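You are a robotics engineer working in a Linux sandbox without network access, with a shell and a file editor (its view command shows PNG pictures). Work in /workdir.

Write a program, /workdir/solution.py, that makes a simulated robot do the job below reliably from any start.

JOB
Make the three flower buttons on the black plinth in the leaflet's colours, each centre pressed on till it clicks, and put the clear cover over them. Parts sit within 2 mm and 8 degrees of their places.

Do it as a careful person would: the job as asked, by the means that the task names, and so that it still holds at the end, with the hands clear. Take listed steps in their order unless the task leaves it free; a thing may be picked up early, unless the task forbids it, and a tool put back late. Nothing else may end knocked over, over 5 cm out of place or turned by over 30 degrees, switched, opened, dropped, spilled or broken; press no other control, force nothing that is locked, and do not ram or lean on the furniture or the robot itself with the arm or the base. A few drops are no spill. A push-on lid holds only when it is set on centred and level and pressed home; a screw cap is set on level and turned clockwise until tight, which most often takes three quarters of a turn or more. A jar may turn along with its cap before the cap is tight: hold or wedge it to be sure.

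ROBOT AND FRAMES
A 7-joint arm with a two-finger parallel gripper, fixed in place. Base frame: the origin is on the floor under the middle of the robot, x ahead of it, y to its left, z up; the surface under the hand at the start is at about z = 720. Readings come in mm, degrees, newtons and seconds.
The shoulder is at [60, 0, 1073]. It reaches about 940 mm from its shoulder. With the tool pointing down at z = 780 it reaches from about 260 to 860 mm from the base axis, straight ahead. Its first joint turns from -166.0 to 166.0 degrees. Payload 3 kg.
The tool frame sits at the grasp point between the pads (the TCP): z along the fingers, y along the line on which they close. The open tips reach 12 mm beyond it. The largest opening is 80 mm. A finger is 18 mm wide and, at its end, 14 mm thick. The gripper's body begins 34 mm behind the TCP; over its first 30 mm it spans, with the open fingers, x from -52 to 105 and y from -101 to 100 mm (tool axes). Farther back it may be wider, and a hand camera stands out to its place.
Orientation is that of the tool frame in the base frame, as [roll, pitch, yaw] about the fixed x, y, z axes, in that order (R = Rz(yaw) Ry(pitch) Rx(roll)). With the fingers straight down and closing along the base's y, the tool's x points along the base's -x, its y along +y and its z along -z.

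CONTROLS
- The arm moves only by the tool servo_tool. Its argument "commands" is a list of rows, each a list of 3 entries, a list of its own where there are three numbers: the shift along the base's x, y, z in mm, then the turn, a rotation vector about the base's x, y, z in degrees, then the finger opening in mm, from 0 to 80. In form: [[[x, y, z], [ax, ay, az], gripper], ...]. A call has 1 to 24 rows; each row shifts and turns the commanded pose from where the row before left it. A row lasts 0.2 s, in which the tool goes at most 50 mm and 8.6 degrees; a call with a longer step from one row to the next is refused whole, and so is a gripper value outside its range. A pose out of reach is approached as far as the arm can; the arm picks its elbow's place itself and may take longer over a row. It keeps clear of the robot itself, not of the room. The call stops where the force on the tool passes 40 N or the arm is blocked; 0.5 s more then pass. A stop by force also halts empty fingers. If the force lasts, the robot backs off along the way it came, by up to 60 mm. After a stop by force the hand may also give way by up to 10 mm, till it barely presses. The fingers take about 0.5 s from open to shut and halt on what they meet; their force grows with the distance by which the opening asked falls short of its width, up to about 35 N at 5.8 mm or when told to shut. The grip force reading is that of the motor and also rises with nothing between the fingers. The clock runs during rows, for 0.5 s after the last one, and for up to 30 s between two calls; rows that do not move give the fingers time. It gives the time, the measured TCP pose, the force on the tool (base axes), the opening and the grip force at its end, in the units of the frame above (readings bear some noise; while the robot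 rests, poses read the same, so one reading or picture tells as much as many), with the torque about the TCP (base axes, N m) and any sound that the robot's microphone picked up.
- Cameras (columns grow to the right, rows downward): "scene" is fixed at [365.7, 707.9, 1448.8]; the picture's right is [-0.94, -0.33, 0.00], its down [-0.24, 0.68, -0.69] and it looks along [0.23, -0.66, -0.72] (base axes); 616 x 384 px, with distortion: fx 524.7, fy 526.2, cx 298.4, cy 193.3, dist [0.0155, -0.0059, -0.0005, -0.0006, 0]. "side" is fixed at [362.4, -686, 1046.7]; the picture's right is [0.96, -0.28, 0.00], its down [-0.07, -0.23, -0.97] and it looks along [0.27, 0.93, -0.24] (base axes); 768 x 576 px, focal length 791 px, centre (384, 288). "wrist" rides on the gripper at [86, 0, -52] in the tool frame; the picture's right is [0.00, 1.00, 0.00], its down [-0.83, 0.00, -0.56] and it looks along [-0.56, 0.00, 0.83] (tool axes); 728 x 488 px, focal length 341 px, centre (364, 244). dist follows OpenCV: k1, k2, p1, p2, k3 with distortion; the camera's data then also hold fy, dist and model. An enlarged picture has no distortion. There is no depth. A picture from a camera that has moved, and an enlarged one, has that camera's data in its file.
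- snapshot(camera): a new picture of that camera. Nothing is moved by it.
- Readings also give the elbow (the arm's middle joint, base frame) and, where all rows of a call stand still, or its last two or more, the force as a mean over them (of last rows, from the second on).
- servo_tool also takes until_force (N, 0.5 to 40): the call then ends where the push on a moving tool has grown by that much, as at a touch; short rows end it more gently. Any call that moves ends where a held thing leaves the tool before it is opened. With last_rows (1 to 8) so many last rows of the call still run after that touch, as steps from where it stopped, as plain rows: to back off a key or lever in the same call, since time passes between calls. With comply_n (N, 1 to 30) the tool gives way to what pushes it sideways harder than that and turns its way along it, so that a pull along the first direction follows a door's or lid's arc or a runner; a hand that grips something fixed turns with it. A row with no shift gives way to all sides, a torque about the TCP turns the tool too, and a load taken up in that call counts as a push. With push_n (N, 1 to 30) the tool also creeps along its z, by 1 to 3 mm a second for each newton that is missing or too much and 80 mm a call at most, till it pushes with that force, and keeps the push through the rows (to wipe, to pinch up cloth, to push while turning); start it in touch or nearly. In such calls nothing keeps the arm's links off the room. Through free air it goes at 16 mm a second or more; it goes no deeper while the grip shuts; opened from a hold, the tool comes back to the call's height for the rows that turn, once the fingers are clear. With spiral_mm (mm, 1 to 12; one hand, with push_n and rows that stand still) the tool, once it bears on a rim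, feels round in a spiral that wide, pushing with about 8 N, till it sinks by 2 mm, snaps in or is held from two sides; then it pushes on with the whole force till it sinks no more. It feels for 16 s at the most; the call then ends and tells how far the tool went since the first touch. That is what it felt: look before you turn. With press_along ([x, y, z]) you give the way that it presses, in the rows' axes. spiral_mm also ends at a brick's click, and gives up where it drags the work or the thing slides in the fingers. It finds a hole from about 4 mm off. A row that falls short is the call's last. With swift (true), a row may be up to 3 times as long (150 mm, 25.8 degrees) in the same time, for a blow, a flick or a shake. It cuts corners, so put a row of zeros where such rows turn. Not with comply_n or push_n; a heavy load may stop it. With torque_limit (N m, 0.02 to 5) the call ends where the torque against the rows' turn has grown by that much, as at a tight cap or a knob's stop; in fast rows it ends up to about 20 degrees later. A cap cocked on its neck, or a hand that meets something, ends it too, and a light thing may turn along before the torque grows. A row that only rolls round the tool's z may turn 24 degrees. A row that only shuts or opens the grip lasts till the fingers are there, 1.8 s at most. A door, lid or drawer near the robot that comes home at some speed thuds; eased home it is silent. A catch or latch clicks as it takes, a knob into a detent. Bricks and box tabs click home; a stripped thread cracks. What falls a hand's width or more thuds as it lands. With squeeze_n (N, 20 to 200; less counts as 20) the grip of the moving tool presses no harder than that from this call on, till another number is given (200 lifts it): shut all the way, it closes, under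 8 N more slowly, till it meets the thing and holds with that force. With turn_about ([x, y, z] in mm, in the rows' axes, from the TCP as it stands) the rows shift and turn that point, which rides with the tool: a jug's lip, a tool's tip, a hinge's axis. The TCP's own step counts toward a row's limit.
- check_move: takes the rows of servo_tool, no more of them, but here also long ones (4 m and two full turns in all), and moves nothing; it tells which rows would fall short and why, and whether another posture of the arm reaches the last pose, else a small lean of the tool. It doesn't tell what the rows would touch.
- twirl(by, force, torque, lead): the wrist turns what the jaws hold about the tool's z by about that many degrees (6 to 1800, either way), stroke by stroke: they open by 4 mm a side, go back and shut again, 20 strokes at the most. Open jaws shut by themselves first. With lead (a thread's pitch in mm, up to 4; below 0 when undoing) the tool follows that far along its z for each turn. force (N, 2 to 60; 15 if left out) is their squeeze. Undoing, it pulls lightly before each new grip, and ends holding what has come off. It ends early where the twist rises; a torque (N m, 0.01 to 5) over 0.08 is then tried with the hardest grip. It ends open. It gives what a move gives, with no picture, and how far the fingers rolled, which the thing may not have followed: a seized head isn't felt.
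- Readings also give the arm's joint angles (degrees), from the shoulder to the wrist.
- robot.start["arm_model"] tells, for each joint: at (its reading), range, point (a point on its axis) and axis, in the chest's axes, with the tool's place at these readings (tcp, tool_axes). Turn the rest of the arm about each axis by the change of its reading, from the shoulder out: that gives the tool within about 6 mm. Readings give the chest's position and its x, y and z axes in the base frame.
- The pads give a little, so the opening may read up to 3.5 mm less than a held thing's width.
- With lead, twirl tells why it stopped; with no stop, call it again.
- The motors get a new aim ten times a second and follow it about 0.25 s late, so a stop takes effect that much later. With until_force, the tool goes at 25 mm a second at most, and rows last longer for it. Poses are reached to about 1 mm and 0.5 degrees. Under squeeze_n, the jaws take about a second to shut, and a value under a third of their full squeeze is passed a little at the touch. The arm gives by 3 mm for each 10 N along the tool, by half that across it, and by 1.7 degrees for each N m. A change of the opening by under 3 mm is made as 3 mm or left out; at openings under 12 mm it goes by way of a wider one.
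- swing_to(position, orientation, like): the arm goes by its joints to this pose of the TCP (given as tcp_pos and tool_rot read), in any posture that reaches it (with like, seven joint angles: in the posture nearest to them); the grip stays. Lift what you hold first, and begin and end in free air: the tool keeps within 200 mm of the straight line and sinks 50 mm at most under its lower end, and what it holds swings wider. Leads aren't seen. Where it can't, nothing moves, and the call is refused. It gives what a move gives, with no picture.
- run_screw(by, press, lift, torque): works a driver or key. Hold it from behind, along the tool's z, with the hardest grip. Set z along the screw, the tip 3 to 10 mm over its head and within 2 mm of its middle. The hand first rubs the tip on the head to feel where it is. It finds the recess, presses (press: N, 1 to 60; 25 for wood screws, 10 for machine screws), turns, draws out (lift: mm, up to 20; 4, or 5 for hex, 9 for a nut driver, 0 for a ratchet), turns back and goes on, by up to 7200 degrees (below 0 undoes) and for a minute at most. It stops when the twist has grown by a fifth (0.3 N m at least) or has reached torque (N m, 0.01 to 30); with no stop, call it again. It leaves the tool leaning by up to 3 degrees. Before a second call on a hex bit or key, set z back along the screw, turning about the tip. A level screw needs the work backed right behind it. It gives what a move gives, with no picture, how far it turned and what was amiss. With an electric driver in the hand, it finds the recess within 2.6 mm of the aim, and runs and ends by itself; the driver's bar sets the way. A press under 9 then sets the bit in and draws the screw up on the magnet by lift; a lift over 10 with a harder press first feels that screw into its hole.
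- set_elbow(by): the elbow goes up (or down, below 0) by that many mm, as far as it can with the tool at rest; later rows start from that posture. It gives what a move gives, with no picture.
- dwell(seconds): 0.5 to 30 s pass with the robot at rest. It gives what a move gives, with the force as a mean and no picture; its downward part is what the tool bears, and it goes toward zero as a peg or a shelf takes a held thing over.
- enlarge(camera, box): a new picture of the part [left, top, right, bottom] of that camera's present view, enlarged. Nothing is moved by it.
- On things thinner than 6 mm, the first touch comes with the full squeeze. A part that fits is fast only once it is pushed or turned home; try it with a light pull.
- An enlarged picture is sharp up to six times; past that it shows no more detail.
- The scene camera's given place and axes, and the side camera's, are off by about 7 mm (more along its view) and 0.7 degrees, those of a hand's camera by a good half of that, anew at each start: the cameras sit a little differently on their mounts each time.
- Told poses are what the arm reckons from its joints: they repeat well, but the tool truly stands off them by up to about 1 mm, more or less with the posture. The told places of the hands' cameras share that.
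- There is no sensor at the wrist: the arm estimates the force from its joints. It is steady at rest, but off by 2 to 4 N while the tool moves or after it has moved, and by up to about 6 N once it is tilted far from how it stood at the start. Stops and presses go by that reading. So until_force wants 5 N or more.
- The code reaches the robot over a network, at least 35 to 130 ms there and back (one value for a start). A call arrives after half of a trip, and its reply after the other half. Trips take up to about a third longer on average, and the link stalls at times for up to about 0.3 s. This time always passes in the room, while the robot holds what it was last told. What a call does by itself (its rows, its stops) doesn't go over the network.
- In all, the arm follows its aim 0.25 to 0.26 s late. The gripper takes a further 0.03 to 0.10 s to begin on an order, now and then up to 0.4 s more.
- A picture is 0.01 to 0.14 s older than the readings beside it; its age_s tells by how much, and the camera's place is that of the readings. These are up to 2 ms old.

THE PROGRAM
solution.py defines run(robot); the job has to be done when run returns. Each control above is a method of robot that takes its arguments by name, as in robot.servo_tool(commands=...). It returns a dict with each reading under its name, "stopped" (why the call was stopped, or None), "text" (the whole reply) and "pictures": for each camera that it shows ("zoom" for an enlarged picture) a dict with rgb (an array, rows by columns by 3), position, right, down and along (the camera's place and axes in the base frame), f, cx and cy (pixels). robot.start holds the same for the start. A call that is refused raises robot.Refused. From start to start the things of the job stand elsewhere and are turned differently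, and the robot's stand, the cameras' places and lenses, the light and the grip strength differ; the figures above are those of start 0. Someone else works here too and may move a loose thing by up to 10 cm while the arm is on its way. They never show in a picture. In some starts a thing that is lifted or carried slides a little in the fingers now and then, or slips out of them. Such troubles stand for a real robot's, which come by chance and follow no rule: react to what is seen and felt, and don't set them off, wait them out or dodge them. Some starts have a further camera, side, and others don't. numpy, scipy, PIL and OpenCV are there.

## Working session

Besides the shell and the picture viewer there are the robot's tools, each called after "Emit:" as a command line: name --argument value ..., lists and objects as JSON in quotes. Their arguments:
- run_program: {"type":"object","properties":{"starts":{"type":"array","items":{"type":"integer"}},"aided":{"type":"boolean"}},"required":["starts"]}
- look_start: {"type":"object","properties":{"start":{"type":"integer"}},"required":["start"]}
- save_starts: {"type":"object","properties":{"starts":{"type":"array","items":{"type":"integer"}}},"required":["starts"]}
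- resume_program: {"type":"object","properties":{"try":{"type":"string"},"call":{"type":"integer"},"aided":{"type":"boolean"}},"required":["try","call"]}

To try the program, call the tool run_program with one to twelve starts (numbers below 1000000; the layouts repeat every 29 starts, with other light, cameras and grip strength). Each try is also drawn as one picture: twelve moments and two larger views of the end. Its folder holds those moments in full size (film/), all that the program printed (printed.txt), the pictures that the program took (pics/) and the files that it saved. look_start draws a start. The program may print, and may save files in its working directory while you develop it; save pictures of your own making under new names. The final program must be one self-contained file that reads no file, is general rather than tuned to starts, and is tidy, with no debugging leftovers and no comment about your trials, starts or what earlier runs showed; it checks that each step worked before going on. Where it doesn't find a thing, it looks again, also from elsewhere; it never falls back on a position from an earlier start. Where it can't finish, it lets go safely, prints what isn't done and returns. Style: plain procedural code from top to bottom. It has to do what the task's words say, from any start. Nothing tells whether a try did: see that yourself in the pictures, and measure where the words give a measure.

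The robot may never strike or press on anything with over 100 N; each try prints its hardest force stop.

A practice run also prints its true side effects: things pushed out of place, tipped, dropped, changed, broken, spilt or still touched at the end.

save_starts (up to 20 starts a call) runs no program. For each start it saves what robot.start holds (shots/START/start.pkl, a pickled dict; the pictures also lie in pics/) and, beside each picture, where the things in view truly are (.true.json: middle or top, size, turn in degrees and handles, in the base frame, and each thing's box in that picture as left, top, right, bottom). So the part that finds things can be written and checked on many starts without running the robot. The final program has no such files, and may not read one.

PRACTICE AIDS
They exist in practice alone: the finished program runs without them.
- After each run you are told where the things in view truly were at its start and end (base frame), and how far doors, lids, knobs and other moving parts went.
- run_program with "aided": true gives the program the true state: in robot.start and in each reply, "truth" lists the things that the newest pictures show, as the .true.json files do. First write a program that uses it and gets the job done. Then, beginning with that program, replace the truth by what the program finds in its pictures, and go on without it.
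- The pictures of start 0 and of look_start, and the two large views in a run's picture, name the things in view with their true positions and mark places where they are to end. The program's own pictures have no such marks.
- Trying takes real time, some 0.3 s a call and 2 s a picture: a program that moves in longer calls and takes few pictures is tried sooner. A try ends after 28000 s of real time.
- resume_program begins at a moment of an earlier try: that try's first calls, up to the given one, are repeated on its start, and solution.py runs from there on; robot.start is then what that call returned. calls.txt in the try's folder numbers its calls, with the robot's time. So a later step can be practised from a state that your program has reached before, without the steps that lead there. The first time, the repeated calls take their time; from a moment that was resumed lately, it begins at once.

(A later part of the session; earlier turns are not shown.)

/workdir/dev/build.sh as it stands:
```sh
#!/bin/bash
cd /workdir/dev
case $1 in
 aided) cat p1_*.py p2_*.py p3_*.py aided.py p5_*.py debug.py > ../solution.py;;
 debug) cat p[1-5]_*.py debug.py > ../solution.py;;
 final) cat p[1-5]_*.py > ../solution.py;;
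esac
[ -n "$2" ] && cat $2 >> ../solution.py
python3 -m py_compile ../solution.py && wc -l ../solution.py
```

Emit:
run_program --starts '[134,135,136,137,138,139,140,141,142,143,144,145]' --aided false

```text
start 134: the program ran to its end; ended at 535 s after 384 calls; force stops 0; side effects: none; picture: runs/065_start134/film.png
truly, at the start (base frame, mm): sample plinth middle [624.0, 68.0, 733.0], turned -177.0 degrees; button back middle [901.0, -160.0, 730.0], turned 118.0 degrees; large orange petal ring middle [725.0, 225.0, 742.0], turned -89.0 degrees; small white petal ring middle [802.0, 157.0, 742.0], turned -58.0 degrees; button back middle [909.0, -108.0, 730.0], turned 62.0 degrees; large pink petal ring middle [801.0, 226.0, 742.0], turned -72.0 degrees; small yellow petal ring middle [652.0, 155.0, 742.0], turned -41.0 degrees; button back middle [775.0, 67.0, 730.0], turned -34.0 degrees; large green petal ring middle [651.0, 224.0, 742.0], turned -55.0 degrees; small red petal ring middle [727.0, 156.0, 742.0], turned -24.0 degrees; clear cover middle [870.0, 24.0, 737.0], turned -90.0 degrees; button centre middle [749.0, -89.0, 725.0], turned 22.0 degrees; button centre middle [800.0, -61.0, 725.0], turned 81.0 degrees; button centre middle [736.0, -18.0, 725.0], turned -115.0 degrees; green sieve middle [680.0, -307.0, 734.0], turned -81.0 degrees
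truly, at the end (base frame, mm): sample plinth middle [624.0, 68.0, 733.0], turned -177.0 degrees; button back middle [569.0, 65.0, 751.0], turned 156.0 degrees; large orange petal ring middle [679.0, 69.0, 751.0], turned -106.0 degrees; small white petal ring middle [679.0, 70.0, 754.0], turned -70.0 degrees; button back middle [624.0, 68.0, 751.0], turned 75.0 degrees; large pink petal ring middle [624.0, 67.0, 751.0], turned -106.0 degrees; small yellow petal ring middle [625.0, 67.0, 754.0], turned -70.0 degrees; button back middle [679.0, 71.0, 751.0], turned -45.0 degrees; large green petal ring middle [569.0, 64.0, 751.0], turned -106.0 degrees; small red petal ring middle [570.0, 64.0, 754.0], turned -70.0 degrees; clear cover middle [624.0, 68.0, 757.0], turned -177.0 degrees; button centre middle [624.0, 68.0, 761.0], turned 84.0 degrees; button centre middle [569.0, 65.0, 761.0], turned 92.0 degrees; button centre middle [679.0, 71.0, 761.0], turned -111.0 degrees; peg board middle [726.0, 192.0, 733.0], turned -89.0 degrees; parts rail middle [765.0, -145.0, 729.0], turned 0.0 degrees

start 135: the program ran to its end; ended at 666 s after 424 calls; force stops 1, the hardest at 40 N; side effects: none; picture: runs/065_start135/film.png
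truly, at the start (base frame, mm): sample plinth middle [524.0, 186.0, 733.0], turned 177.0 degrees; button back middle [513.0, 34.0, 730.0], turned 47.0 degrees; large orange petal ring middle [595.0, 470.0, 742.0], turned -111.0 degrees; small white petal ring middle [641.0, 378.0, 742.0], turned -80.0 degrees; button back middle [554.0, 99.0, 730.0], turned -156.0 degrees; large pink petal ring middle [665.0, 444.0, 742.0], turned -94.0 degrees; small yellow petal ring middle [501.0, 431.0, 742.0], turned -63.0 degrees; button back middle [511.0, 270.0, 730.0], turned 58.0 degrees; large green petal ring middle [525.0, 496.0, 742.0], turned -77.0 degrees; small red petal ring middle [571.0, 405.0, 742.0], turned -46.0 degrees; clear cover middle [770.0, 210.0, 737.0], turned -92.0 degrees; button centre middle [807.0, 19.0, 725.0], turned 147.0 degrees; button centre middle [672.0, 149.0, 725.0], turned 79.0 degrees; button centre middle [705.0, -10.0, 725.0], turned 165.0 degrees
truly, at the end (base frame, mm): sample plinth middle [524.0, 186.0, 733.0], turned 177.0 degrees; button back middle [580.0, 184.0, 751.0], turned 57.0 degrees; large orange petal ring middle [579.0, 182.0, 751.0], turned -109.0 degrees; small white petal ring middle [580.0, 185.0, 754.0], turned 69.0 degrees; button back middle [524.0, 186.0, 751.0], turned -149.0 degrees; large pink petal ring middle [523.0, 185.0, 751.0], turned -111.0 degrees; small yellow petal ring middle [524.0, 185.0, 754.0], turned -74.0 degrees; button back middle [469.0, 189.0, 751.0], turned 57.0 degrees; large green petal ring middle [468.0, 188.0, 751.0], turned -112.0 degrees; small red petal ring middle [469.0, 188.0, 754.0], turned -76.0 degrees; clear cover middle [524.0, 187.0, 757.0], turned 177.0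 degrees; button centre middle [580.0, 184.0, 761.0], turned 164.0 degrees; button centre middle [469.0, 189.0, 761.0], turned 89.0 degrees; button centre middle [524.0, 186.0, 761.0], turned -178.0 degrees; parts rail middle [665.0, 55.0, 729.0], turned 0.0 degrees; peg board middle [582.0, 443.0, 733.0], turned -111.0 degrees

start 136: the program ran to its end; ended at 457 s after 349 calls; force stops 0; side effects: none; picture: runs/065_start136/film.png
truly, at the start (base frame, mm): sample plinth middle [583.0, 54.0, 733.0], turned -178.0 degrees; button back middle [632.0, -26.0, 730.0], turned 116.0 degrees; large orange petal ring middle [673.0, 320.0, 742.0], turned -110.0 degrees; small white petal ring middle [720.0, 228.0, 742.0], turned -79.0 degrees; button back middle [773.0, -74.0, 730.0], turned -170.0 degrees; large pink petal ring middle [744.0, 294.0, 742.0], turned -93.0 degrees; small yellow petal ring middle [579.0, 281.0, 742.0], turned -62.0 degrees; button back middle [787.0, -178.0, 730.0], turned -41.0 degrees; large green petal ring middle [604.0, 346.0, 742.0], turned -76.0 degrees; small red petal ring middle [650.0, 255.0, 742.0], turned -45.0 degrees; clear cover middle [765.0, 83.0, 737.0], turned -85.0 degrees; button centre middle [598.0, -18.0, 725.0], turned -125.0 degrees; button centre middle [807.0, -62.0, 725.0], turned -13.0 degrees; button centre middle [547.0, -18.0, 725.0], turned -66.0 degrees; green sieve middle [580.0, -257.0, 734.0], turned -81.0 degrees; parts rail middle [665.0, -95.0, 729.0], turned 0.0 degrees
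truly, at the end (base frame, mm): sample plinth middle [583.0, 54.0, 733.0], turned -178.0 degrees; button back middle [638.0, 56.0, 751.0], turned 118.0 degrees; large orange petal ring middle [638.0, 55.0, 751.0], turned -106.0 degrees; small white petal ring middle [639.0, 55.0, 754.0], turned -70.0 degrees; button back middle [583.0, 54.0, 751.0], turned -159.0 degrees; large pink petal ring middle [583.0, 53.0, 751.0], turned -105.0 degrees; small yellow petal ring middle [583.0, 53.0, 754.0], turned -69.0 degrees; button back middle [528.0, 52.0, 751.0], turned -11.0 degrees; large green petal ring middle [528.0, 50.0, 751.0], turned -105.0 degrees; small red petal ring middle [528.0, 51.0, 754.0], turned -69.0 degrees; clear cover middle [582.0, 54.0, 757.0], turned -178.0 degrees; button centre middle [528.0, 52.0, 761.0], turned -68.0 degrees; button centre middle [638.0, 56.0, 761.0], turned -7.0 degrees; button centre middle [583.0, 54.0, 761.0], turned -3.0 degrees; parts rail middle [665.0, -95.0, 729.0], turned 0.0 degrees; peg board middle [662.0, 289.0, 733.0], turned -111.0 degrees

start 137: the program ran to its end; ended at 459 s after 359 calls; force stops 0; side effects: none; picture: runs/065_start137/film.png
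truly, at the start (base frame, mm): sample plinth middle [586.0, 225.0, 733.0], turned 173.0 degrees; button back middle [525.0, 314.0, 730.0], turned -139.0 degrees; large orange petal ring middle [677.0, 421.0, 742.0], turned -88.0 degrees; small white petal ring middle [755.0, 354.0, 742.0], turned -57.0 degrees; button back middle [778.0, -31.0, 730.0], turned 21.0 degrees; large pink petal ring middle [752.0, 423.0, 742.0], turned -71.0 degrees; small yellow petal ring middle [605.0, 348.0, 742.0], turned -40.0 degrees; button back middle [706.0, -77.0, 730.0], turned 165.0 degrees; large green petal ring middle [603.0, 418.0, 742.0], turned -54.0 degrees; small red petal ring middle [680.0, 351.0, 742.0], turned -23.0 degrees; clear cover middle [761.0, 131.0, 737.0], turned -90.0 degrees; button centre middle [600.0, 99.0, 725.0], turned -47.0 degrees; button centre middle [695.0, 100.0, 725.0], turned 29.0 degrees; button centre middle [526.0, -52.0, 725.0], turned 123.0 degrees; green sieve middle [580.0, -157.0, 734.0], turned -81.0 degrees; orange sieve middle [580.0, -277.0, 734.0], turned -96.0 degrees
truly, at the end (base frame, mm): sample plinth middle [587.0, 225.0, 733.0], turned 173.0 degrees; button back middle [642.0, 217.0, 751.0], turned -174.0 degrees; large orange petal ring middle [641.0, 216.0, 751.0], turned -116.0 degrees; small white petal ring middle [642.0, 216.0, 754.0], turned -80.0 degrees; button back middle [587.0, 225.0, 751.0], turned 47.0 degrees; large pink petal ring middle [587.0, 224.0, 751.0], turned -115.0 degrees; small yellow petal ring middle [587.0, 224.0, 754.0], turned -79.0 degrees; button back middle [532.0, 231.0, 751.0], turned -164.0 degrees; large green petal ring middle [531.0, 230.0, 751.0], turned -114.0 degrees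; small red petal ring middle [533.0, 231.0, 754.0], turned -6.0 degrees; clear cover middle [586.0, 226.0, 757.0], turned 173.0 degrees; button centre middle [587.0, 225.0, 761.0], turned -33.0 degrees; button centre middle [642.0, 217.0, 761.0], turned 41.0 degrees; button centre middle [532.0, 231.0, 761.0], turned 159.0 degrees; peg board middle [678.0, 388.0, 733.0], turned -88.0 degrees; parts rail middle [665.0, 5.0, 729.0], turned 0.0 degrees

start 138: the program ran to its end; ended at 498 s after 370 calls; force stops 0; side effects: none; picture: runs/065_start138/film.png
truly, at the start (base frame, mm): sample plinth middle [705.0, 39.0, 733.0], turned 90.0 degrees; button back middle [563.0, 210.0, 730.0], turned -160.0 degrees; large orange petal ring middle [741.0, 328.0, 742.0], turned -102.0 degrees; small white petal ring middle [801.0, 245.0, 742.0], turned -71.0 degrees; button back middle [610.0, -158.0, 730.0], turned 9.0 degrees; large pink petal ring middle [815.0, 313.0, 742.0], turned -85.0 degrees; small yellow petal ring middle [654.0, 275.0, 742.0], turned -54.0 degrees; button back middle [805.0, -147.0, 730.0], turned -67.0 degrees; large green petal ring middle [668.0, 344.0, 742.0], turned -68.0 degrees; small red petal ring middle [728.0, 260.0, 742.0], turned -37.0 degrees; clear cover middle [798.0, 80.0, 737.0], turned -90.0 degrees; button centre middle [576.0, 11.0, 725.0], turned 48.0 degrees; button centre middle [850.0, -99.0, 725.0], turned -138.0 degrees; button centre middle [550.0, -63.0, 725.0], turned 152.0 degrees; peg board middle [734.0, 296.0, 733.0], turned -102.0 degrees
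truly, at the end (base frame, mm): sample plinth middle [705.0, 39.0, 733.0], turned 90.0 degrees; button back middle [705.0, 38.0, 751.0], turned 174.0 degrees; large orange petal ring middle [704.0, -17.0, 751.0], turned 165.0 degrees; small white petal ring middle [703.0, -17.0, 754.0], turned -161.0 degrees; button back middle [705.0, -17.0, 751.0], turned 22.0 degrees; large pink petal ring middle [706.0, 39.0, 751.0], turned 17.0 degrees; small yellow petal ring middle [706.0, 38.0, 754.0], turned -18.0 degrees; button back middle [706.0, 93.0, 751.0], turned -25.0 degrees; large green petal ring middle [707.0, 94.0, 751.0], turned 19.0 degrees; small red petal ring middle [705.0, 92.0, 754.0], turned -89.0 degrees; clear cover middle [705.0, 38.0, 757.0], turned -90.0 degrees; button centre middle [706.0, 93.0, 761.0], turned 55.0 degrees; button centre middle [705.0, -17.0, 761.0], turned -129.0 degrees; button centre middle [705.0, 38.0, 761.0], turned 154.0 degrees; parts rail middle [715.0, -95.0, 729.0], turned 0.0 degrees; peg board middle [734.0, 296.0, 733.0], turned -102.0 degrees

start 139: the program ran to its end; ended at 491 s after 355 calls; force stops 0; side effects: none; picture: runs/065_start139/film.png
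truly, at the start (base frame, mm): sample plinth middle [552.0, 0.0, 733.0], turned 173.0 degrees; button back middle [765.0, -138.0, 730.0], turned 33.0 degrees; large orange petal ring middle [634.0, 320.0, 742.0], turned -78.0 degrees; small white petal ring middle [722.0, 268.0, 742.0], turned -47.0 degrees; button back middle [635.0, -126.0, 730.0], turned -172.0 degrees; large pink petal ring middle [707.0, 336.0, 742.0], turned -61.0 degrees; small yellow petal ring middle [576.0, 237.0, 742.0], turned -30.0 degrees; button back middle [584.0, -159.0, 730.0], turned -177.0 degrees; large green petal ring middle [561.0, 305.0, 742.0], turned -44.0 degrees; small red petal ring middle [649.0, 253.0, 742.0], turned -13.0 degrees; clear cover middle [780.0, 27.0, 737.0], turned -88.0 degrees; button centre middle [541.0, 102.0, 725.0], turned -130.0 degrees; button centre middle [702.0, 133.0, 725.0], turned 73.0 degrees; button centre middle [704.0, 10.0, 725.0], turned 100.0 degrees; peg board middle [641.0, 288.0, 733.0], turned -78.0 degrees; parts rail middle [665.0, -95.0, 729.0], turned 0.0 degrees
truly, at the end (base frame, mm): sample plinth middle [552.0, 0.0, 733.0], turned 173.0 degrees; button back middle [552.0, 0.0, 751.0], turned 38.0 degrees; large orange petal ring middle [606.0, -7.0, 751.0], turned -113.0 degrees; small white petal ring middle [607.0, -7.0, 754.0], turned -77.0 degrees; button back middle [498.0, 7.0, 751.0], turned -84.0 degrees; large pink petal ring middle [551.0, -1.0, 751.0], turned -116.0 degrees; small yellow petal ring middle [552.0, -1.0, 754.0], turned -79.0 degrees; button back middle [606.0, -7.0, 751.0], turned -165.0 degrees; large green petal ring middle [498.0, 5.0, 751.0], turned -114.0 degrees; small red petal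 ring middle [499.0, 7.0, 754.0], turned -6.0 degrees; clear cover middle [552.0, 0.0, 757.0], turned 173.0 degrees; button centre middle [498.0, 7.0, 761.0], turned -154.0 degrees; button centre middle [606.0, -7.0, 761.0], turned 62.0 degrees; button centre middle [552.0, 0.0, 761.0], turned 101.0 degrees; parts rail middle [665.0, -95.0, 729.0], turned 0.0 degrees; green sieve middle [580.0, -257.0, 734.0], turned -81.0 degrees

start 140: the program ran to its end; ended at 438 s after 339 calls; force stops 0; side effects: none; picture: runs/065_start140/film.png
truly, at the start (base frame, mm): sample plinth middle [704.0, 219.0, 733.0], turned -92.0 degrees; button back middle [807.0, 0.0, 730.0], turned -144.0 degrees; large orange petal ring middle [650.0, 463.0, 742.0], turned -87.0 degrees; small white petal ring middle [728.0, 397.0, 742.0], turned -56.0 degrees; button back middle [618.0, 210.0, 730.0], turned -19.0 degrees; large pink petal ring middle [725.0, 467.0, 742.0], turned -70.0 degrees; small yellow petal ring middle [579.0, 390.0, 742.0], turned -39.0 degrees; button back middle [552.0, 66.0, 730.0], turned 136.0 degrees; large green petal ring middle [575.0, 459.0, 742.0], turned -53.0 degrees; small red petal ring middle [654.0, 394.0, 742.0], turned -22.0 degrees; clear cover middle [825.0, 284.0, 737.0], turned -96.0 degrees; button centre middle [627.0, 306.0, 725.0], turned 174.0 degrees; button centre middle [785.0, 148.0, 725.0], turned 179.0 degrees; button centre middle [546.0, 23.0, 725.0], turned 148.0 degrees; peg board middle [651.0, 430.0, 733.0], turned -87.0 degrees; parts rail middle [715.0, 55.0, 729.0], turned 0.0 degrees
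truly, at the end (base frame, mm): sample plinth middle [704.0, 219.0, 733.0], turned -92.0 degrees; button back middle [702.0, 164.0, 751.0], turned -129.0 degrees; large orange petal ring middle [706.0, 273.0, 751.0], turned -92.0 degrees; small white petal ring middle [707.0, 274.0, 754.0], turned 16.0 degrees; button back middle [705.0, 219.0, 751.0], turned -27.0 degrees; large pink petal ring middle [706.0, 219.0, 751.0], turned -19.0 degrees; small yellow petal ring middle [705.0, 220.0, 754.0], turned 17.0 degrees; button back middle [707.0, 274.0, 751.0], turned 158.0 degrees; large green petal ring middle [703.0, 163.0, 751.0], turned -20.0 degrees; small red petal ring middle [703.0, 164.0, 754.0], turned 16.0 degrees; clear cover middle [705.0, 219.0, 757.0], turned -92.0 degrees; button centre middle [702.0, 164.0, 761.0], turned 163.0 degrees; button centre middle [707.0, 274.0, 761.0], turned -163.0 degrees; button centre middle [705.0, 219.0, 761.0], turned 136.0 degrees; parts rail middle [715.0, 55.0, 729.0], turned 0.0 degrees; green sieve middle [630.0, -107.0, 734.0], turned -81.0 degrees

start 141: the program ran to its end; ended at 510 s after 379 calls; force stops 0; side effects: none; picture: runs/065_start141/film.png
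truly, at the start (base frame, mm): sample plinth middle [677.0, 105.0, 733.0], turned -87.0 degrees; button back middle [525.0, -19.0, 730.0], turned 145.0 degrees; large orange petal ring middle [680.0, 377.0, 742.0], turned -61.0 degrees; small white petal ring middle [780.0, 353.0, 742.0], turned -30.0 degrees; button back middle [722.0, -119.0, 730.0], turned -10.0 degrees; large pink petal ring middle [746.0, 414.0, 742.0], turned -44.0 degrees; small yellow petal ring middle [650.0, 280.0, 742.0], turned -13.0 degrees; button back middle [605.0, -94.0, 730.0], turned -115.0 degrees; large green petal ring middle [615.0, 341.0, 742.0], turned -27.0 degrees; small red petal ring middle [715.0, 317.0, 742.0], turned 4.0 degrees; clear cover middle [790.0, 99.0, 737.0], turned -82.0 degrees; button centre middle [801.0, -181.0, 725.0], turned -34.0 degrees; button centre middle [587.0, 53.0, 725.0], turned 87.0 degrees; button centre middle [676.0, -119.0, 725.0], turned 14.0 degrees; parts rail middle [665.0, -45.0, 729.0], turned 0.0 degrees; green sieve middle [580.0, -207.0, 734.0], turned -81.0 degrees
truly, at the end (base frame, mm): sample plinth middle [677.0, 105.0, 733.0], turned -87.0 degrees; button back middle [674.0, 160.0, 751.0], turned 155.0 degrees; large orange petal ring middle [674.0, 159.0, 751.0], turned -87.0 degrees; small white petal ring middle [675.0, 161.0, 754.0], turned 21.0 degrees; button back middle [680.0, 50.0, 751.0], turned -5.0 degrees; large pink petal ring middle [678.0, 105.0, 751.0], turned -15.0 degrees; small yellow petal ring middle [679.0, 106.0, 754.0], turned 21.0 degrees; button back middle [678.0, 105.0, 751.0], turned -105.0 degrees; large green petal ring middle [680.0, 51.0, 751.0], turned 57.0 degrees; small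 red petal ring middle [680.0, 51.0, 754.0], turned 21.0 degrees; clear cover middle [677.0, 106.0, 757.0], turned 93.0 degrees; button centre middle [674.0, 160.0, 761.0], turned -2.0 degrees; button centre middle [678.0, 105.0, 761.0], turned 83.0 degrees; button centre middle [680.0, 50.0, 761.0], turned 26.0 degrees; parts rail middle [665.0, -45.0, 729.0], turned 0.0 degrees; green sieve middle [580.0, -207.0, 734.0], turned -81.0 degrees

start 142: the program ran to its end; ended at 518 s after 393 calls; force stops 0; side effects: none; picture: runs/065_start142/film.png
truly, at the start (base frame, mm): sample plinth middle [664.0, 45.0, 733.0], turned 6.0 degrees; button back middle [791.0, 144.0, 730.0], turned -88.0 degrees; large orange petal ring middle [696.0, 367.0, 742.0], turned -103.0 degrees; small white petal ring middle [755.0, 283.0, 742.0], turned -72.0 degrees; button back middle [746.0, -90.0, 730.0], turned 50.0 degrees; large pink petal ring middle [770.0, 351.0, 742.0], turned -86.0 degrees; small yellow petal ring middle [608.0, 316.0, 742.0], turned -55.0 degrees; button back middle [918.0, -27.0, 730.0], turned -1.0 degrees; large green petal ring middle [624.0, 384.0, 742.0], turned -69.0 degrees; small red petal ring middle [682.0, 300.0, 742.0], turned -38.0 degrees; clear cover middle [862.0, 178.0, 737.0], turned -97.0 degrees; button centre middle [853.0, 6.0, 725.0], turned 129.0 degrees; button centre middle [623.0, -74.0, 725.0], turned -28.0 degrees; button centre middle [739.0, 182.0, 725.0], turned 50.0 degrees; green sieve middle [680.0, -207.0, 734.0], turned -81.0 degrees; parts rail middle [765.0, -45.0, 729.0], turned 0.0 degrees
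truly, at the end (base frame, mm): sample plinth middle [664.0, 45.0, 733.0], turned 6.0 degrees; button back middle [664.0, 44.0, 751.0], turned -94.0 degrees; large orange petal ring middle [609.0, 38.0, 751.0], turned -138.0 degrees; small white petal ring middle [610.0, 37.0, 754.0], turned -101.0 degrees; button back middle [610.0, 39.0, 751.0], turned 142.0 degrees; large pink petal ring middle [664.0, 43.0, 751.0], turned -137.0 degrees; small yellow petal ring middle [664.0, 43.0, 754.0], turned -102.0 degrees; button back middle [719.0, 51.0, 751.0], turned 3.0 degrees; large green petal ring middle [720.0, 49.0, 751.0], turned -65.0 degrees; small red petal ring middle [720.0, 50.0, 754.0], turned -29.0 degrees; clear cover middle [665.0, 45.0, 757.0], turned -174.0 degrees; button centre middle [610.0, 39.0, 761.0], turned 80.0 degrees; button centre middle [664.0, 44.0, 761.0], turned -14.0 degrees; button centre middle [719.0, 51.0, 761.0], turned 42.0 degrees; parts rail middle [765.0, -45.0, 729.0], turned 0.0 degrees; green sieve middle [680.0, -207.0, 734.0], turned -81.0 degrees

start 143: the program ran to its end; ended at 439 s after 337 calls; force stops 0; side effects: none; picture: runs/065_start143/film.png
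truly, at the start (base frame, mm): sample plinth middle [558.0, 16.0, 733.0], turned 15.0 degrees; button back middle [522.0, -150.0, 730.0], turned -179.0 degrees; large orange petal ring middle [649.0, 307.0, 742.0], turned -120.0 degrees; small white petal ring middle [680.0, 209.0, 742.0], turned -89.0 degrees; button back middle [765.0, -159.0, 730.0], turned -172.0 degrees; large pink petal ring middle [715.0, 270.0, 742.0], turned -103.0 degrees; small yellow petal ring middle [550.0, 284.0, 742.0], turned -72.0 degrees; button back middle [538.0, -105.0, 730.0], turned -57.0 degrees; large green petal ring middle [585.0, 344.0, 742.0], turned -86.0 degrees; small red petal ring middle [616.0, 247.0, 742.0], turned -55.0 degrees; clear cover middle [760.0, 30.0, 737.0], turned -99.0 degrees; button centre middle [795.0, -180.0, 725.0], turned 84.0 degrees; button centre middle [484.0, -125.0, 725.0], turned 36.0 degrees; button centre middle [704.0, -177.0, 725.0], turned 41.0 degrees; parts rail middle [665.0, -95.0, 729.0], turned 0.0 degrees; green sieve middle [580.0, -257.0, 734.0], turned -81.0 degrees
truly, at the end (base frame, mm): sample plinth middle [558.0, 16.0, 733.0], turned 15.0 degrees; button back middle [559.0, 16.0, 751.0], turned -164.0 degrees; large orange petal ring middle [505.0, 0.0, 751.0], turned -128.0 degrees; small white petal ring middle [506.0, 0.0, 754.0], turned -92.0 degrees; button back middle [612.0, 30.0, 751.0], turned -163.0 degrees; large pink petal ring middle [558.0, 15.0, 751.0], turned -128.0 degrees; small yellow petal ring middle [559.0, 15.0, 754.0], turned -92.0 degrees; button back middle [506.0, 1.0, 751.0], turned -38.0 degrees; large green petal ring middle [610.0, 29.0, 751.0], turned -129.0 degrees; small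 red petal ring middle [611.0, 29.0, 754.0], turned -93.0 degrees; clear cover middle [558.0, 16.0, 757.0], turned -164.0 degrees; button centre middle [506.0, 1.0, 761.0], turned 90.0 degrees; button centre middle [559.0, 16.0, 761.0], turned 53.0 degrees; button centre middle [612.0, 30.0, 761.0], turned 97.0 degrees; parts rail middle [665.0, -95.0, 729.0], turned 0.0 degrees; peg board middle [633.0, 279.0, 733.0], turned -120.0 degrees

start 144: the program ran to its end; ended at 509 s after 358 calls; force stops 0; side effects: none; picture: runs/065_start144/film.png
truly, at the start (base frame, mm): sample plinth middle [559.0, 115.0, 733.0], turned -75.0 degrees; button back middle [572.0, -99.0, 730.0], turned -50.0 degrees; large orange petal ring middle [602.0, 368.0, 742.0], turned -105.0 degrees; small white petal ring middle [657.0, 281.0, 742.0], turned -74.0 degrees; button back middle [699.0, 157.0, 730.0], turned -135.0 degrees; large pink petal ring middle [675.0, 348.0, 742.0], turned -88.0 degrees; small yellow petal ring middle [513.0, 320.0, 742.0], turned -57.0 degrees; button back middle [651.0, -104.0, 730.0], turned 101.0 degrees; large green petal ring middle [531.0, 387.0, 742.0], turned -71.0 degrees; small red petal ring middle [585.0, 301.0, 742.0], turned -40.0 degrees; clear cover middle [775.0, 88.0, 737.0], turned -98.0 degrees; button centre middle [654.0, 148.0, 725.0], turned -157.0 degrees; button centre middle [684.0, 59.0, 725.0], turned 42.0 degrees; button centre middle [442.0, -94.0, 725.0], turned 52.0 degrees; peg board middle [594.0, 336.0, 733.0], turned -105.0 degrees
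truly, at the end (base frame, mm): sample plinth middle [559.0, 115.0, 733.0], turned -75.0 degrees; button back middle [545.0, 169.0, 751.0], turned -17.0 degrees; large orange petal ring middle [545.0, 168.0, 751.0], turned -74.0 degrees; small white petal ring middle [546.0, 169.0, 754.0], turned 34.0 degrees; button back middle [574.0, 63.0, 751.0], turned -143.0 degrees; large pink petal ring middle [561.0, 116.0, 751.0], turned -2.0 degrees; small yellow petal ring middle [561.0, 116.0, 754.0], turned 33.0 degrees; button back middle [560.0, 116.0, 751.0], turned -172.0 degrees; large green petal ring middle [572.0, 62.0, 751.0], turned -146.0 degrees; small red petal ring middle [573.0, 62.0, 754.0], turned -111.0 degrees; clear cover middle [560.0, 116.0, 757.0], turned 105.0 degrees; button centre middle [560.0, 116.0, 761.0], turned -147.0 degrees; button centre middle [574.0, 63.0, 761.0], turned 40.0 degrees; button centre middle [545.0, 169.0, 761.0], turned 88.0 degrees; parts rail middle [691.0, -60.0, 729.0], turned 4.0 degrees; green sieve middle [580.0, -207.0, 734.0], turned -81.0 degrees

start 145: the program ran to its end; ended at 525 s after 377 calls; force stops 0; side effects: none; picture: runs/065_start145/film.png
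truly, at the start (base frame, mm): sample plinth middle [544.0, 162.0, 733.0], turned 0.0 degrees; button back middle [706.0, 70.0, 730.0], turned -160.0 degrees; large orange petal ring middle [598.0, 338.0, 742.0], turned -87.0 degrees; small white petal ring middle [678.0, 273.0, 742.0], turned -56.0 degrees; button back middle [639.0, 46.0, 730.0], turned 107.0 degrees; large pink petal ring middle [674.0, 342.0, 742.0], turned -70.0 degrees; small yellow petal ring middle [528.0, 265.0, 742.0], turned -39.0 degrees; button back middle [745.0, -133.0, 730.0], turned -66.0 degrees; large green petal ring middle [524.0, 334.0, 742.0], turned -53.0 degrees; small red petal ring middle [603.0, 269.0, 742.0], turned -22.0 degrees; clear cover middle [774.0, 109.0, 737.0], turned -86.0 degrees; button centre middle [782.0, -63.0, 725.0], turned -152.0 degrees; button centre middle [671.0, -112.0, 725.0], turned -86.0 degrees; button centre middle [825.0, -109.0, 725.0], turned -112.0 degrees; green sieve middle [580.0, -207.0, 734.0], turned -81.0 degrees; orange sieve middle [580.0, -327.0, 734.0], turned -96.0 degrees
truly, at the end (base frame, mm): sample plinth middle [544.0, 162.0, 733.0], turned 0.0 degrees; button back middle [544.0, 162.0, 751.0], turned -144.0 degrees; large orange petal ring middle [488.0, 161.0, 751.0], turned -72.0 degrees; small white petal ring middle [488.0, 161.0, 754.0], turned -108.0 degrees; button back middle [488.0, 162.0, 751.0], turned 119.0 degrees; large pink petal ring middle [544.0, 160.0, 751.0], turned -72.0 degrees; small yellow petal ring middle [544.0, 161.0, 754.0], turned -38.0 degrees; button back middle [599.0, 162.0, 751.0], turned -41.0 degrees; large green petal ring middle [599.0, 161.0, 751.0], turned -72.0 degrees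; small red petal ring middle [599.0, 162.0, 754.0], turned -36.0 degrees; clear cover middle [543.0, 162.0, 757.0], turned -179.0 degrees; button centre middle [544.0, 162.0, 761.0], turned -130.0 degrees; button centre middle [488.0, 162.0, 761.0], turned -60.0 degrees; button centre middle [599.0, 162.0, 761.0], turned -162.0 degrees; peg board middle [600.0, 305.0, 733.0], turned -87.0 degrees; parts rail middle [665.0, -45.0, 729.0], turned 0.0 degrees
```

```bash
cd /workdir/runs; for s in $(seq 134 145); do echo "== $s: $(wc -l < 065_start$s/printed.txt)"; head -c 600 065_start$s/printed.txt; done; ls 065_start144; ls -d *_start28 *_start57 *_start86 *_start115 2>/dev/null; ls ../shots | head -50 | tr '\n' ' '
```

```text
== 134: 0
== 135: 0
== 136: 0
== 137: 0
== 138: 0
== 139: 0
== 140: 0
== 141: 0
== 142: 0
== 143: 0
== 144: 0
== 145: 0
calls.txt
film
film.png
pics
printed.txt
solution.py
014_start28
034_start57
035_start57
045_start86
060_start115
0 1 10 11 12 122 13 14 15 151 16 17 18 180 19 2 20 209 21 22 23 238 24 25 26 267 27 28 29 296 3 30 31 32 325 33 34 35 36 37 38 39 4 5 6 64 7 8 9 93 
```

View /workdir/runs/065_start144/film.png

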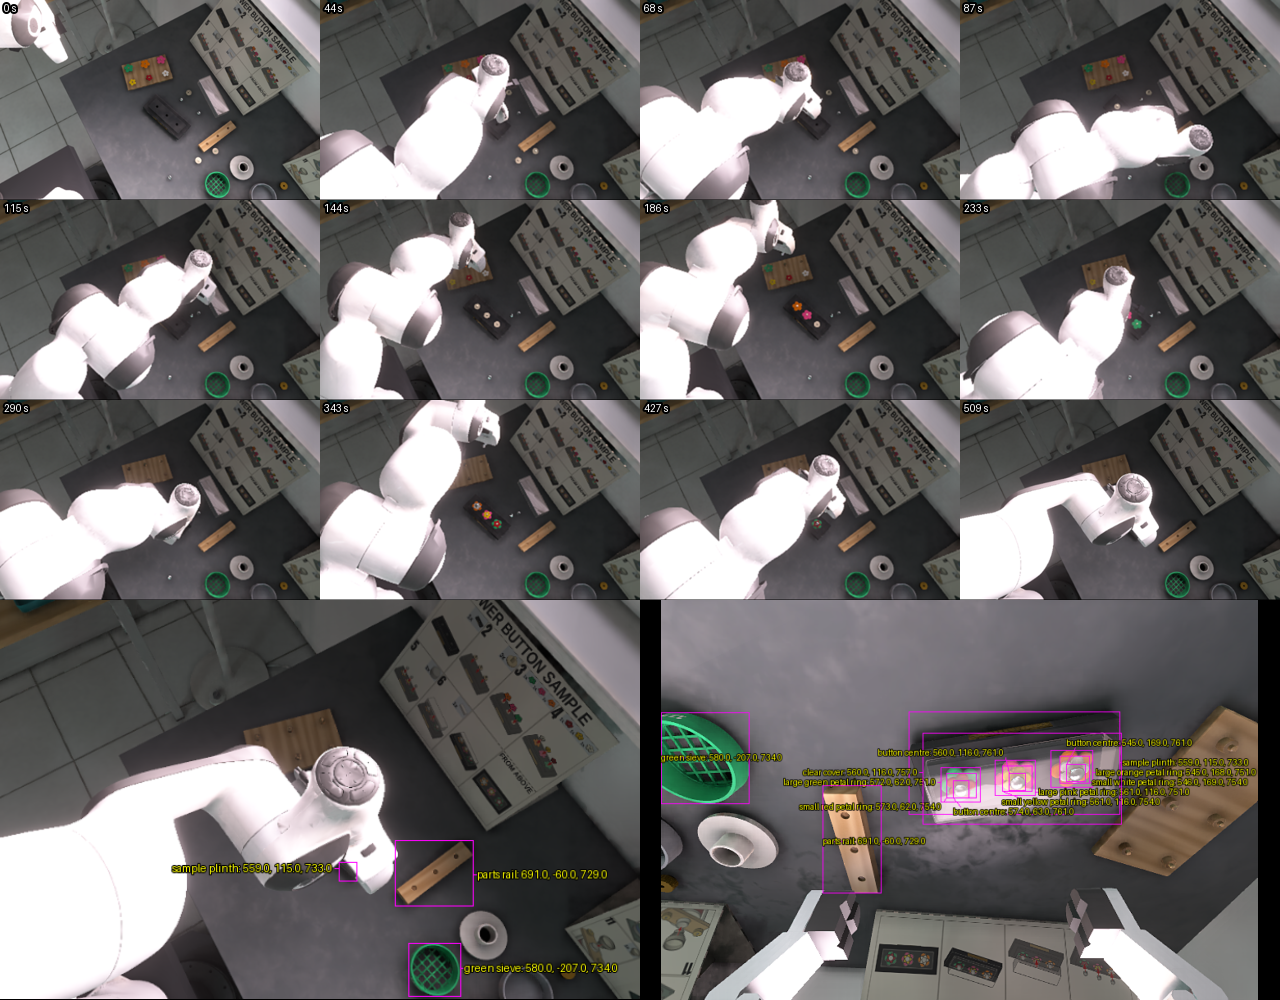

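```bash
cd /workdir; grep -h -o '"name": "parts rail"[^}]*' shots/28/pics/*.true.json | head -2 | cut -c1-200
python3 - <<'E'
import numpy as np
# plinth (x,y,yaw); large o,p,g (x,y,yaw); small w,y,r; backs; centres; cover
D={134:((624,68,-177),[(679,69,-106),(624,67,-106),(569,64,-106)],[(679,70,-70),(625,67,-70),(570,64,-70)],(624,68,-177)),
135:((524,186,177),[(579,182,-109),(523,185,-111),(468,188,-112)],[(580,185,69),(524,185,-74),(469,188,-76)],(524,187,177)),
136:((583,54,-178),[(638,55,-106),(583,53,-105),(528,50,-105)],[(639,55,-70),(583,53,-69),(528,51,-69)],(582,54,-178)),
137:((587,225,173),[(641,216,-116),(587,224,-115),(531,230,-114)],[(642,216,-80),(587,224,-79),(533,231,-6)],(586,226,173)),
138:((705,39,90),[(704,-17,165),(706,39,17),(707,94,19)],[(703,-17,-161),(706,38,-18),(705,92,-89)],(705,38,-90)),
139:((552,0,173),[(606,-7,-113),(551,-1,-116),(498,5,-114)],[(607,-7,-77),(552,-1,-79),(499,7,-6)],(552,0,173)),
140:((704,219,-92),[(706,273,-92),(706,219,-19),(703,163,-20)],[(707,274,16),(705,220,17),(703,164,16)],(705,219,-92)),
141:((677,105,-87),[(674,159,-87),(678,105,-15),(680,51,57)],[(675,161,21),(679,106,21),(680,51,21)],(677,106,93)),
142:((664,45,6),[(609,38,-138),(664,43,-137),(720,49,-65)],[(610,37,-101),(664,43,-102),(720,50,-29)],(665,45,-174)),
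143:((558,16,15),[(505,0,-128),(558,15,-128),(610,29,-129)],[(506,0,-92),(559,15,-92),(611,29,-93)],(558,16,-164)),
144:((559,115,-75),[(545,168,-74),(561,116,-2),(572,62,-146)],[(546,169,34),(561,116,33),(573,62,-111)],(560,116,105)),
145:((544,162,0),[(488,161,-72),(544,160,-72),(599,161,-72)],[(488,161,-108),(544,161,-38),(599,162,-36)],(543,162,-179))}
w=lambda a,p:(a+p/2)%p-p/2
for s,(P,L,S,C) in D.items():
    u=np.array([np.cos(np.radians(P[2])),np.sin(np.radians(P[2]))])
    d=[np.linalg.norm(np.array(r[:2])-P[:2]-u*x) for R in (L,S) for r,x in zip(R,(-55,0,55))]
    a=[w(r[2]-P[2],72) for r in L]+[w(r[2]-P[2]-36,72) for r in S]
    print(s,'box-middle off',np.round(d,1),'yaw',a,'cover',round(float(np.hypot(C[0]-P[0],C[1]-P[1])),1),w(C[2]-P[2],180))
E
grep -n -i -E "stop|force" runs/065_start135/calls.txt | grep -v until_force | head -5 | cut -c1-220; head -3 runs/065_start135/calls.txt | cut -c1-200
```

```text
"name": "parts rail", "centre": [691.0, -60.0, 729.0], "size": [170.0, 36.0, 18.0], "yaw": 4.0, "tilt": 0, "foot_top_z": [720.0, 738.0], "box": [399, 208, 459, 281]
"name": "parts rail", "centre": [691.0, -60.0, 729.0], "size": [170.0, 36.0, 18.0], "yaw": 4.0, "tilt": 0, "foot_top_z": [720.0, 738.0], "box": [342, 267, 462, 311]
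134 box-middle off [1.9 1.  1.1 0.9 1.4 1.5] yaw [-1.0, -1.0, -1.0, -1.0, -1.0, -1.0] cover 0.0 0.0
135 box-middle off [1.1 1.4 1.4 2.2 1.  0.9] yaw [2.0, 0.0, -1.0, 0.0, 1.0, -1.0] cover 1.0 0.0
136 box-middle off [0.9 1.  2.1 1.4 1.  1.1] yaw [0.0, 1.0, 1.0, 0.0, 1.0, 1.0] cover 1.0 0.0
137 box-middle off [2.4 1.  2.2 2.3 1.  0.9] yaw [-1.0, 0.0, 1.0, -1.0, 0.0, 1.0] cover 1.4 0.0
138 box-middle off [1.4 1.  2.  2.2 1.4 2. ] yaw [3.0, -1.0, 1.0, 1.0, 0.0, 1.0] cover 1.0 0.0
139 box-middle off [0.7 1.4 1.8 0.5 1.  1.6] yaw [2.0, -1.0, 1.0, 2.0, 0.0, 1.0] cover 0.0 0.0
140 box-middle off [1.  2.  1.4 1.1 1.4 0.9] yaw [0.0, 1.0, 0.0, 0.0, 1.0, 0.0] cover 1.0 0.0
141 box-middle off [0.9 1.  0.9 1.4 2.2 0.9] yaw [0.0, 0.0, 0.0, 0.0, 0.0, 0.0] cover 1.0 0.0
142 box-middle off [1.3 2.  2.2 2.4 2.  1.5] yaw [0.0, 1.0, 1.0, 1.0, 0.0, 1.0] cover 1.0 0.0
143 box-middle off [1.8 1.  1.7 2.1 1.4 1.2] yaw [1.0, 1.0, 0.0, 1.0, 1.0, 0.0] cover 0.0 1.0
144 box-middle off [0.3 2.2 1.2 1.5 2.2 0.3] yaw [1.0, 1.0, 1.0, 1.0, 0.0, 0.0] cover 1.4 0.0
145 box-middle off [1.4 2.  1.  1.4 1.  0. ] yaw [0.0, 0.0, 0.0, 0.0, -2.0, 0.0] cover 1.0 1.0
1 2.6 s swing_to
2 4.0 s servo_tool
3 4.0 s snapshot
```

View /workdir/runs/065_start135/film.png

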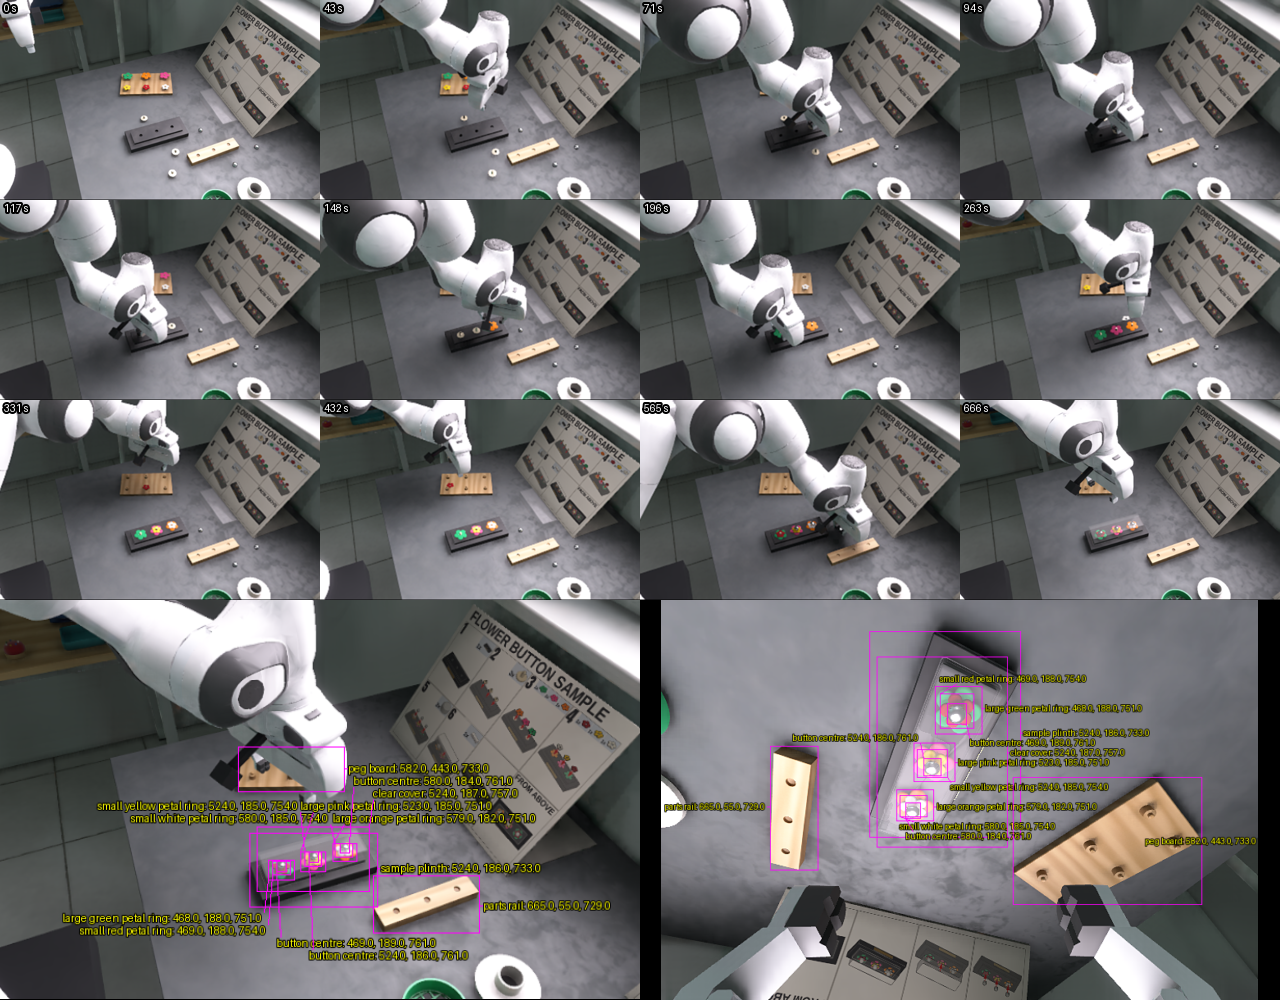

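```bash
cd /workdir; cp solution.py dev/final_065.py; cat dev/debug.py | head -150; cat dev/ev.sh dev/lg.sh; cd dev; ./build.sh debug
```

```text
# ======== development logging
import time as _time, sys as _sys
np.set_printoptions(precision=2, suppress=True, linewidth=200)
_log = {"calls": 0, "ims": [], "t": 0}
def _show(p): return None if p is None else '%s yaw %.1f tilt %.1f' % (p[:3, 3], bearing(p[:3, 0]), np.degrees(np.arccos(np.clip(p[2, 2], -1, 1))))
def _say(*a):
    with open("log.txt", "a") as f: print('[%d %.0fs]' % (_log["calls"], _log["t"]), *a, file=f)
class _Spy:
    def __init__(s, r): s._r = r; s.start = r.start; s.Refused = r.Refused
    def __getattr__(s, n):
        def f(**k):
            out = getattr(s._r, n)(**k); _log["calls"] += 1; _log["t"] = out.get("t", _log["t"]) if isinstance(out, dict) else _log["t"]
            if isinstance(out, dict) and out.get("truth"): _log.setdefault("truths", []).append((_log["calls"], out["truth"]))
            if n == "servo_tool":
                lines = [l for l in out["text"].split("\n") if l.split(":")[0] not in ("t","tcp_pos","tool_rot","ft_force","moment","opening","finger_force","joint angles","elbow","chest position","chest axes","mean force") and not l.startswith("joints allow")]
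                _say('   servo', len(k["commands"]), {a: b for a, b in k.items() if a != "commands"} or '', 'g%.0f' % k["commands"][-1][2], out["tcp_pos"], out["tool_rot"], 'F', out["ft_force"], 'o', out["opening"], 'J', [round(j) for j in out["joint angles"]], *['!! ' + l for l in lines])
            if n in ("swing_to", "check_move", "set_elbow"): _say('   ' + n, out.get("tcp_pos"), out.get("joint angles"), out["text"][:100] if n == "check_move" else out["stopped"])
            return out
        return f
def _wrap(name, after):
    inner = globals()[name]
    def f(*a, **k):
        out = inner(*a, **k); after(out, *a, **k); return out
    globals()[name] = f
def _caller():
    for depth in range(3, 8):
        who = _sys._getframe(depth).f_code.co_name
        if who[0] != "<" and who not in ("f", "seated_fit"): return who
def _drawn(who, score, views, kind, pose):
    _say('agree', who, kind, '%.2f' % score, _show(pose), '| tool', _show(inverse(views[-1]["tool"]) @ pose), 'pic', views[-1].get("n"))
    _log.setdefault("fits", []).append((who, kind, score, pose, [v.get("n") for v in views]))
    im = views[-1]["rgb"].copy()
    for u in visible_outline(views[-1], kind, pose)[1]: cv2.circle(im, tuple(np.round(u * 16).astype(int).tolist()), 26, (0, 255, 0), -1, cv2.LINE_AA, 4)
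    im = cv2.resize(im, (485, 325), interpolation=cv2.INTER_AREA)
    cv2.putText(im, '%d %s %s %.2f' % (_log["calls"], who, kind, score), (3, 34), 0, 0.5, (255, 255, 0), 1)
    cv2.imwrite('fit_%04d_%d_%s_%s.jpg' % (_log["calls"], len(_log["ims"]), who, kind.replace(" ", "")), im[:, :, ::-1]); _log["ims"].append(0)
def _agreed(out, views, kind, pose):
    who = _caller()
    if views and who in ("see_plinth", "check_plinth", "draw_nearer") and len(views) == 1: _drawn(who, out, views, kind, pose)
def _fitted(out, views, kind, *a):
    who = _caller()
    if views and who in ("see_held", "sits_right", "looks_right", "grasp", "see_seat"): _drawn(who, out[0], views, kind, out[1])
def _viewed(out, picture):
    out["n"] = _log["calls"]
    _log.setdefault("views", {})[_log["calls"]] = {**{k: out[k] for k in ("told", "pose", "f", "middle", "tool", "opening", "load")}, "built": list(state["built"])}
def _surveyed(out, *a):
    _say('SURVEY plinth', _show(state.get("plinth")), state["plinth checked"], [(t["kind"][0] + (t["colour"] or "")[:1], *np.round(t["pose"][:2, 3]).astype(int).tolist()) for t in state["things"]])
    im = np.hstack([state["colours"].astype(np.uint8), np.uint8(state["clutter"][..., None] * [255, 255, 255])])
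    for t in state["things"] + [{"kind": "plinth", "colour": "", "pose": state["plinth"]}]:
        c = np.int32(t["pose"][:2, 3] - state["corner"]).tolist(); cv2.circle(im, c, 24, (0, 255, 0), 1); cv2.putText(im, t["kind"] + (t["colour"] or ""), (c[0] + 24, c[1]), 0, 0.4, (255, 255, 0), 1)
    cv2.imwrite('map_%04d.jpg' % _log["calls"], im[:, :, ::-1])
def _planned(out, t):
    if out is None: return _say('plan', t["kind"], None)
    tool, opening = grasp_pose(t, *out), sum(GRIPS[t["kind"]][:2])
    _say('plan', t["kind"], _show(t["pose"]), np.array(out), 'gap %.1f reach %.1f clutter %.1f' % (clearance(tool, opening, t["pose"]), spare_reach(tool), clutter_cost(tool, opening, t)))
def _truth(kind, colour, near):
    r = state["robot"]._r
    if not r.start.get("truth"): return
    T = r.snapshot(camera="scene").get("truth", []) + r.snapshot(camera="wrist").get("truth", [])
    key = {"back": "button back", "centre": "button centre", "cover": "cover"}.get(kind, str(colour) + " petal")
    T = sorted((t for t in T if key in t["name"]), key=lambda t: np.linalg.norm(np.array(t["centre"]) - near))
    return [(t["centre"], t.get("yaw"), t.get("tilt")) for t in T[:1]]
_note = note
def note(reply):
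    had = holding(); out = _note(reply)
    if had and not holding(): _say('NOTE LOST', steps_left()[:1], state["dropped"])
    return out
_wrap("agreement", _agreed)
_wrap("best_fit", _fitted)
_wrap("hand_view", _viewed)
_wrap("survey", _surveyed)
_wrap("plan_grasp", _planned)
_wrap("rim_shading", lambda out, *a: _say('shading', out))
_wrap("label_side", lambda out, *a: _say('label %.2f' % out))
_wrap("solve_mount", lambda out, v, m: _say('mount', difference(np.eye(4), out[0]), 'score %.2f' % out[1]))
_wrap("pick", lambda out, t, *a: _say('PICK', t["kind"], t.get("colour"), _show(out)))
_wrap("see_held", lambda out, k, h: _say('HELD', k, _show(out)))
_wrap("see_plinth", lambda out: _say('z %.1f %.1f' % (state["heights"][-1], state["plinth"][2, 3])) or state["turns"] and _say('turns', {k: round(v) for k, v in state["turns"].items()}))
_wrap("search", lambda out, t: _say('NOTE SEARCH%s' % '-+'[bool(out)], t["kind"], _show(t["pose"]), 'TRUE', _truth(t["kind"], t["colour"], t["pose"][:3, 3])))
_wrap("leave", lambda out, t, p: _say('NOTE LEAVE', t["kind"], _show(t["pose"]), 'TRUE', _truth(t["kind"], t["colour"], t["pose"][:3, 3])))
_wrap("turn_over", lambda out, t, v: _say('NOTE TURN', t["kind"], _show(t["pose"])))
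_wrap("drag_clear", lambda out, t: _say('NOTE DRAG', t["kind"], _show(t["pose"]), 'TRUE', _truth(t["kind"], t["colour"], t["pose"][:3, 3])))
_wrap("uncover", lambda out: _say('NOTE UNCOVER'))
_wrap("finish_on_seat", lambda out, t, *a: _say('NOTE FINISH%s' % '-+'[bool(out)], t["kind"]))
_wrap("flower_right", lambda out, s: out or _say('NOTE FLOWER-', s))
_wrap("inspect", lambda out, t: out or _say('NOTE INSP-' + t["kind"]))
_wrap("insert", lambda out, k, g, h, f: _say('INSERT', k, out, 'off', (state["tool"] @ h)[:3, 3] - g[:3, 3], 'F', state["force"]))
_wrap("place", lambda out, t, h, s: _say('PLACE', t["kind"], t.get("colour"), s, out))
_run = run
def run(robot):
    import pickle
    try:
        spy = _Spy(robot); _run(spy)
        if robot.start.get("truth"): _log["end"] = spy.snapshot(camera="scene").get("truth", []) + spy.snapshot(camera="wrist").get("truth", [])
    finally:
        _say('END done', len(state.get("built", [])), 'cpu %.0f' % _time.process_time())
        pickle.dump({"views": _log.get("views"), "truths": _log.get("truths"), "fits": _log.get("fits"), "end": _log.get("end"), **{k: state.get(k) for k in ("mount", "leaflet", "camera", "middle", "plinth", "table tint")}}, open("log.pkl", "wb"))
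_wrap("touch", lambda out, *a: _say('touch %.1f' % out))
_wrap("cover_down", lambda out, *a: _say('NOTE DOWN', out))
#!/bin/bash
# ev.sh run [from to]: events only
./lg.sh $1 ${2:-0} ${3:-99999} 400 | grep -E "NOTE|PICK|PLACE|INSERT|SURVEY|END|heard|passed its limit|plan cover None" | grep -v "LEAVE" | sed -e 's/ F \[.*!!/ !!/' -e 's/tilt 180.0//' | uniq -f2 | cut -c1-${4:-140}
#!/bin/bash
# lg.sh run from to [width]
awk -v a=$2 -v b=$3 '{c=substr($1,2)+0} c>=a && c<=b' /workdir/runs/$1/log.txt | sed -e 's/  */ /g' -e 's/, / /g' -e "s/{'until_force': 6.0}/UF/" -e 's/: the force on the tool changed by as much as was asked.*//' -e 's/agree //' -e 's/servo /s/' | cut -c1-${4:-170}
2016 ../solution.py
```

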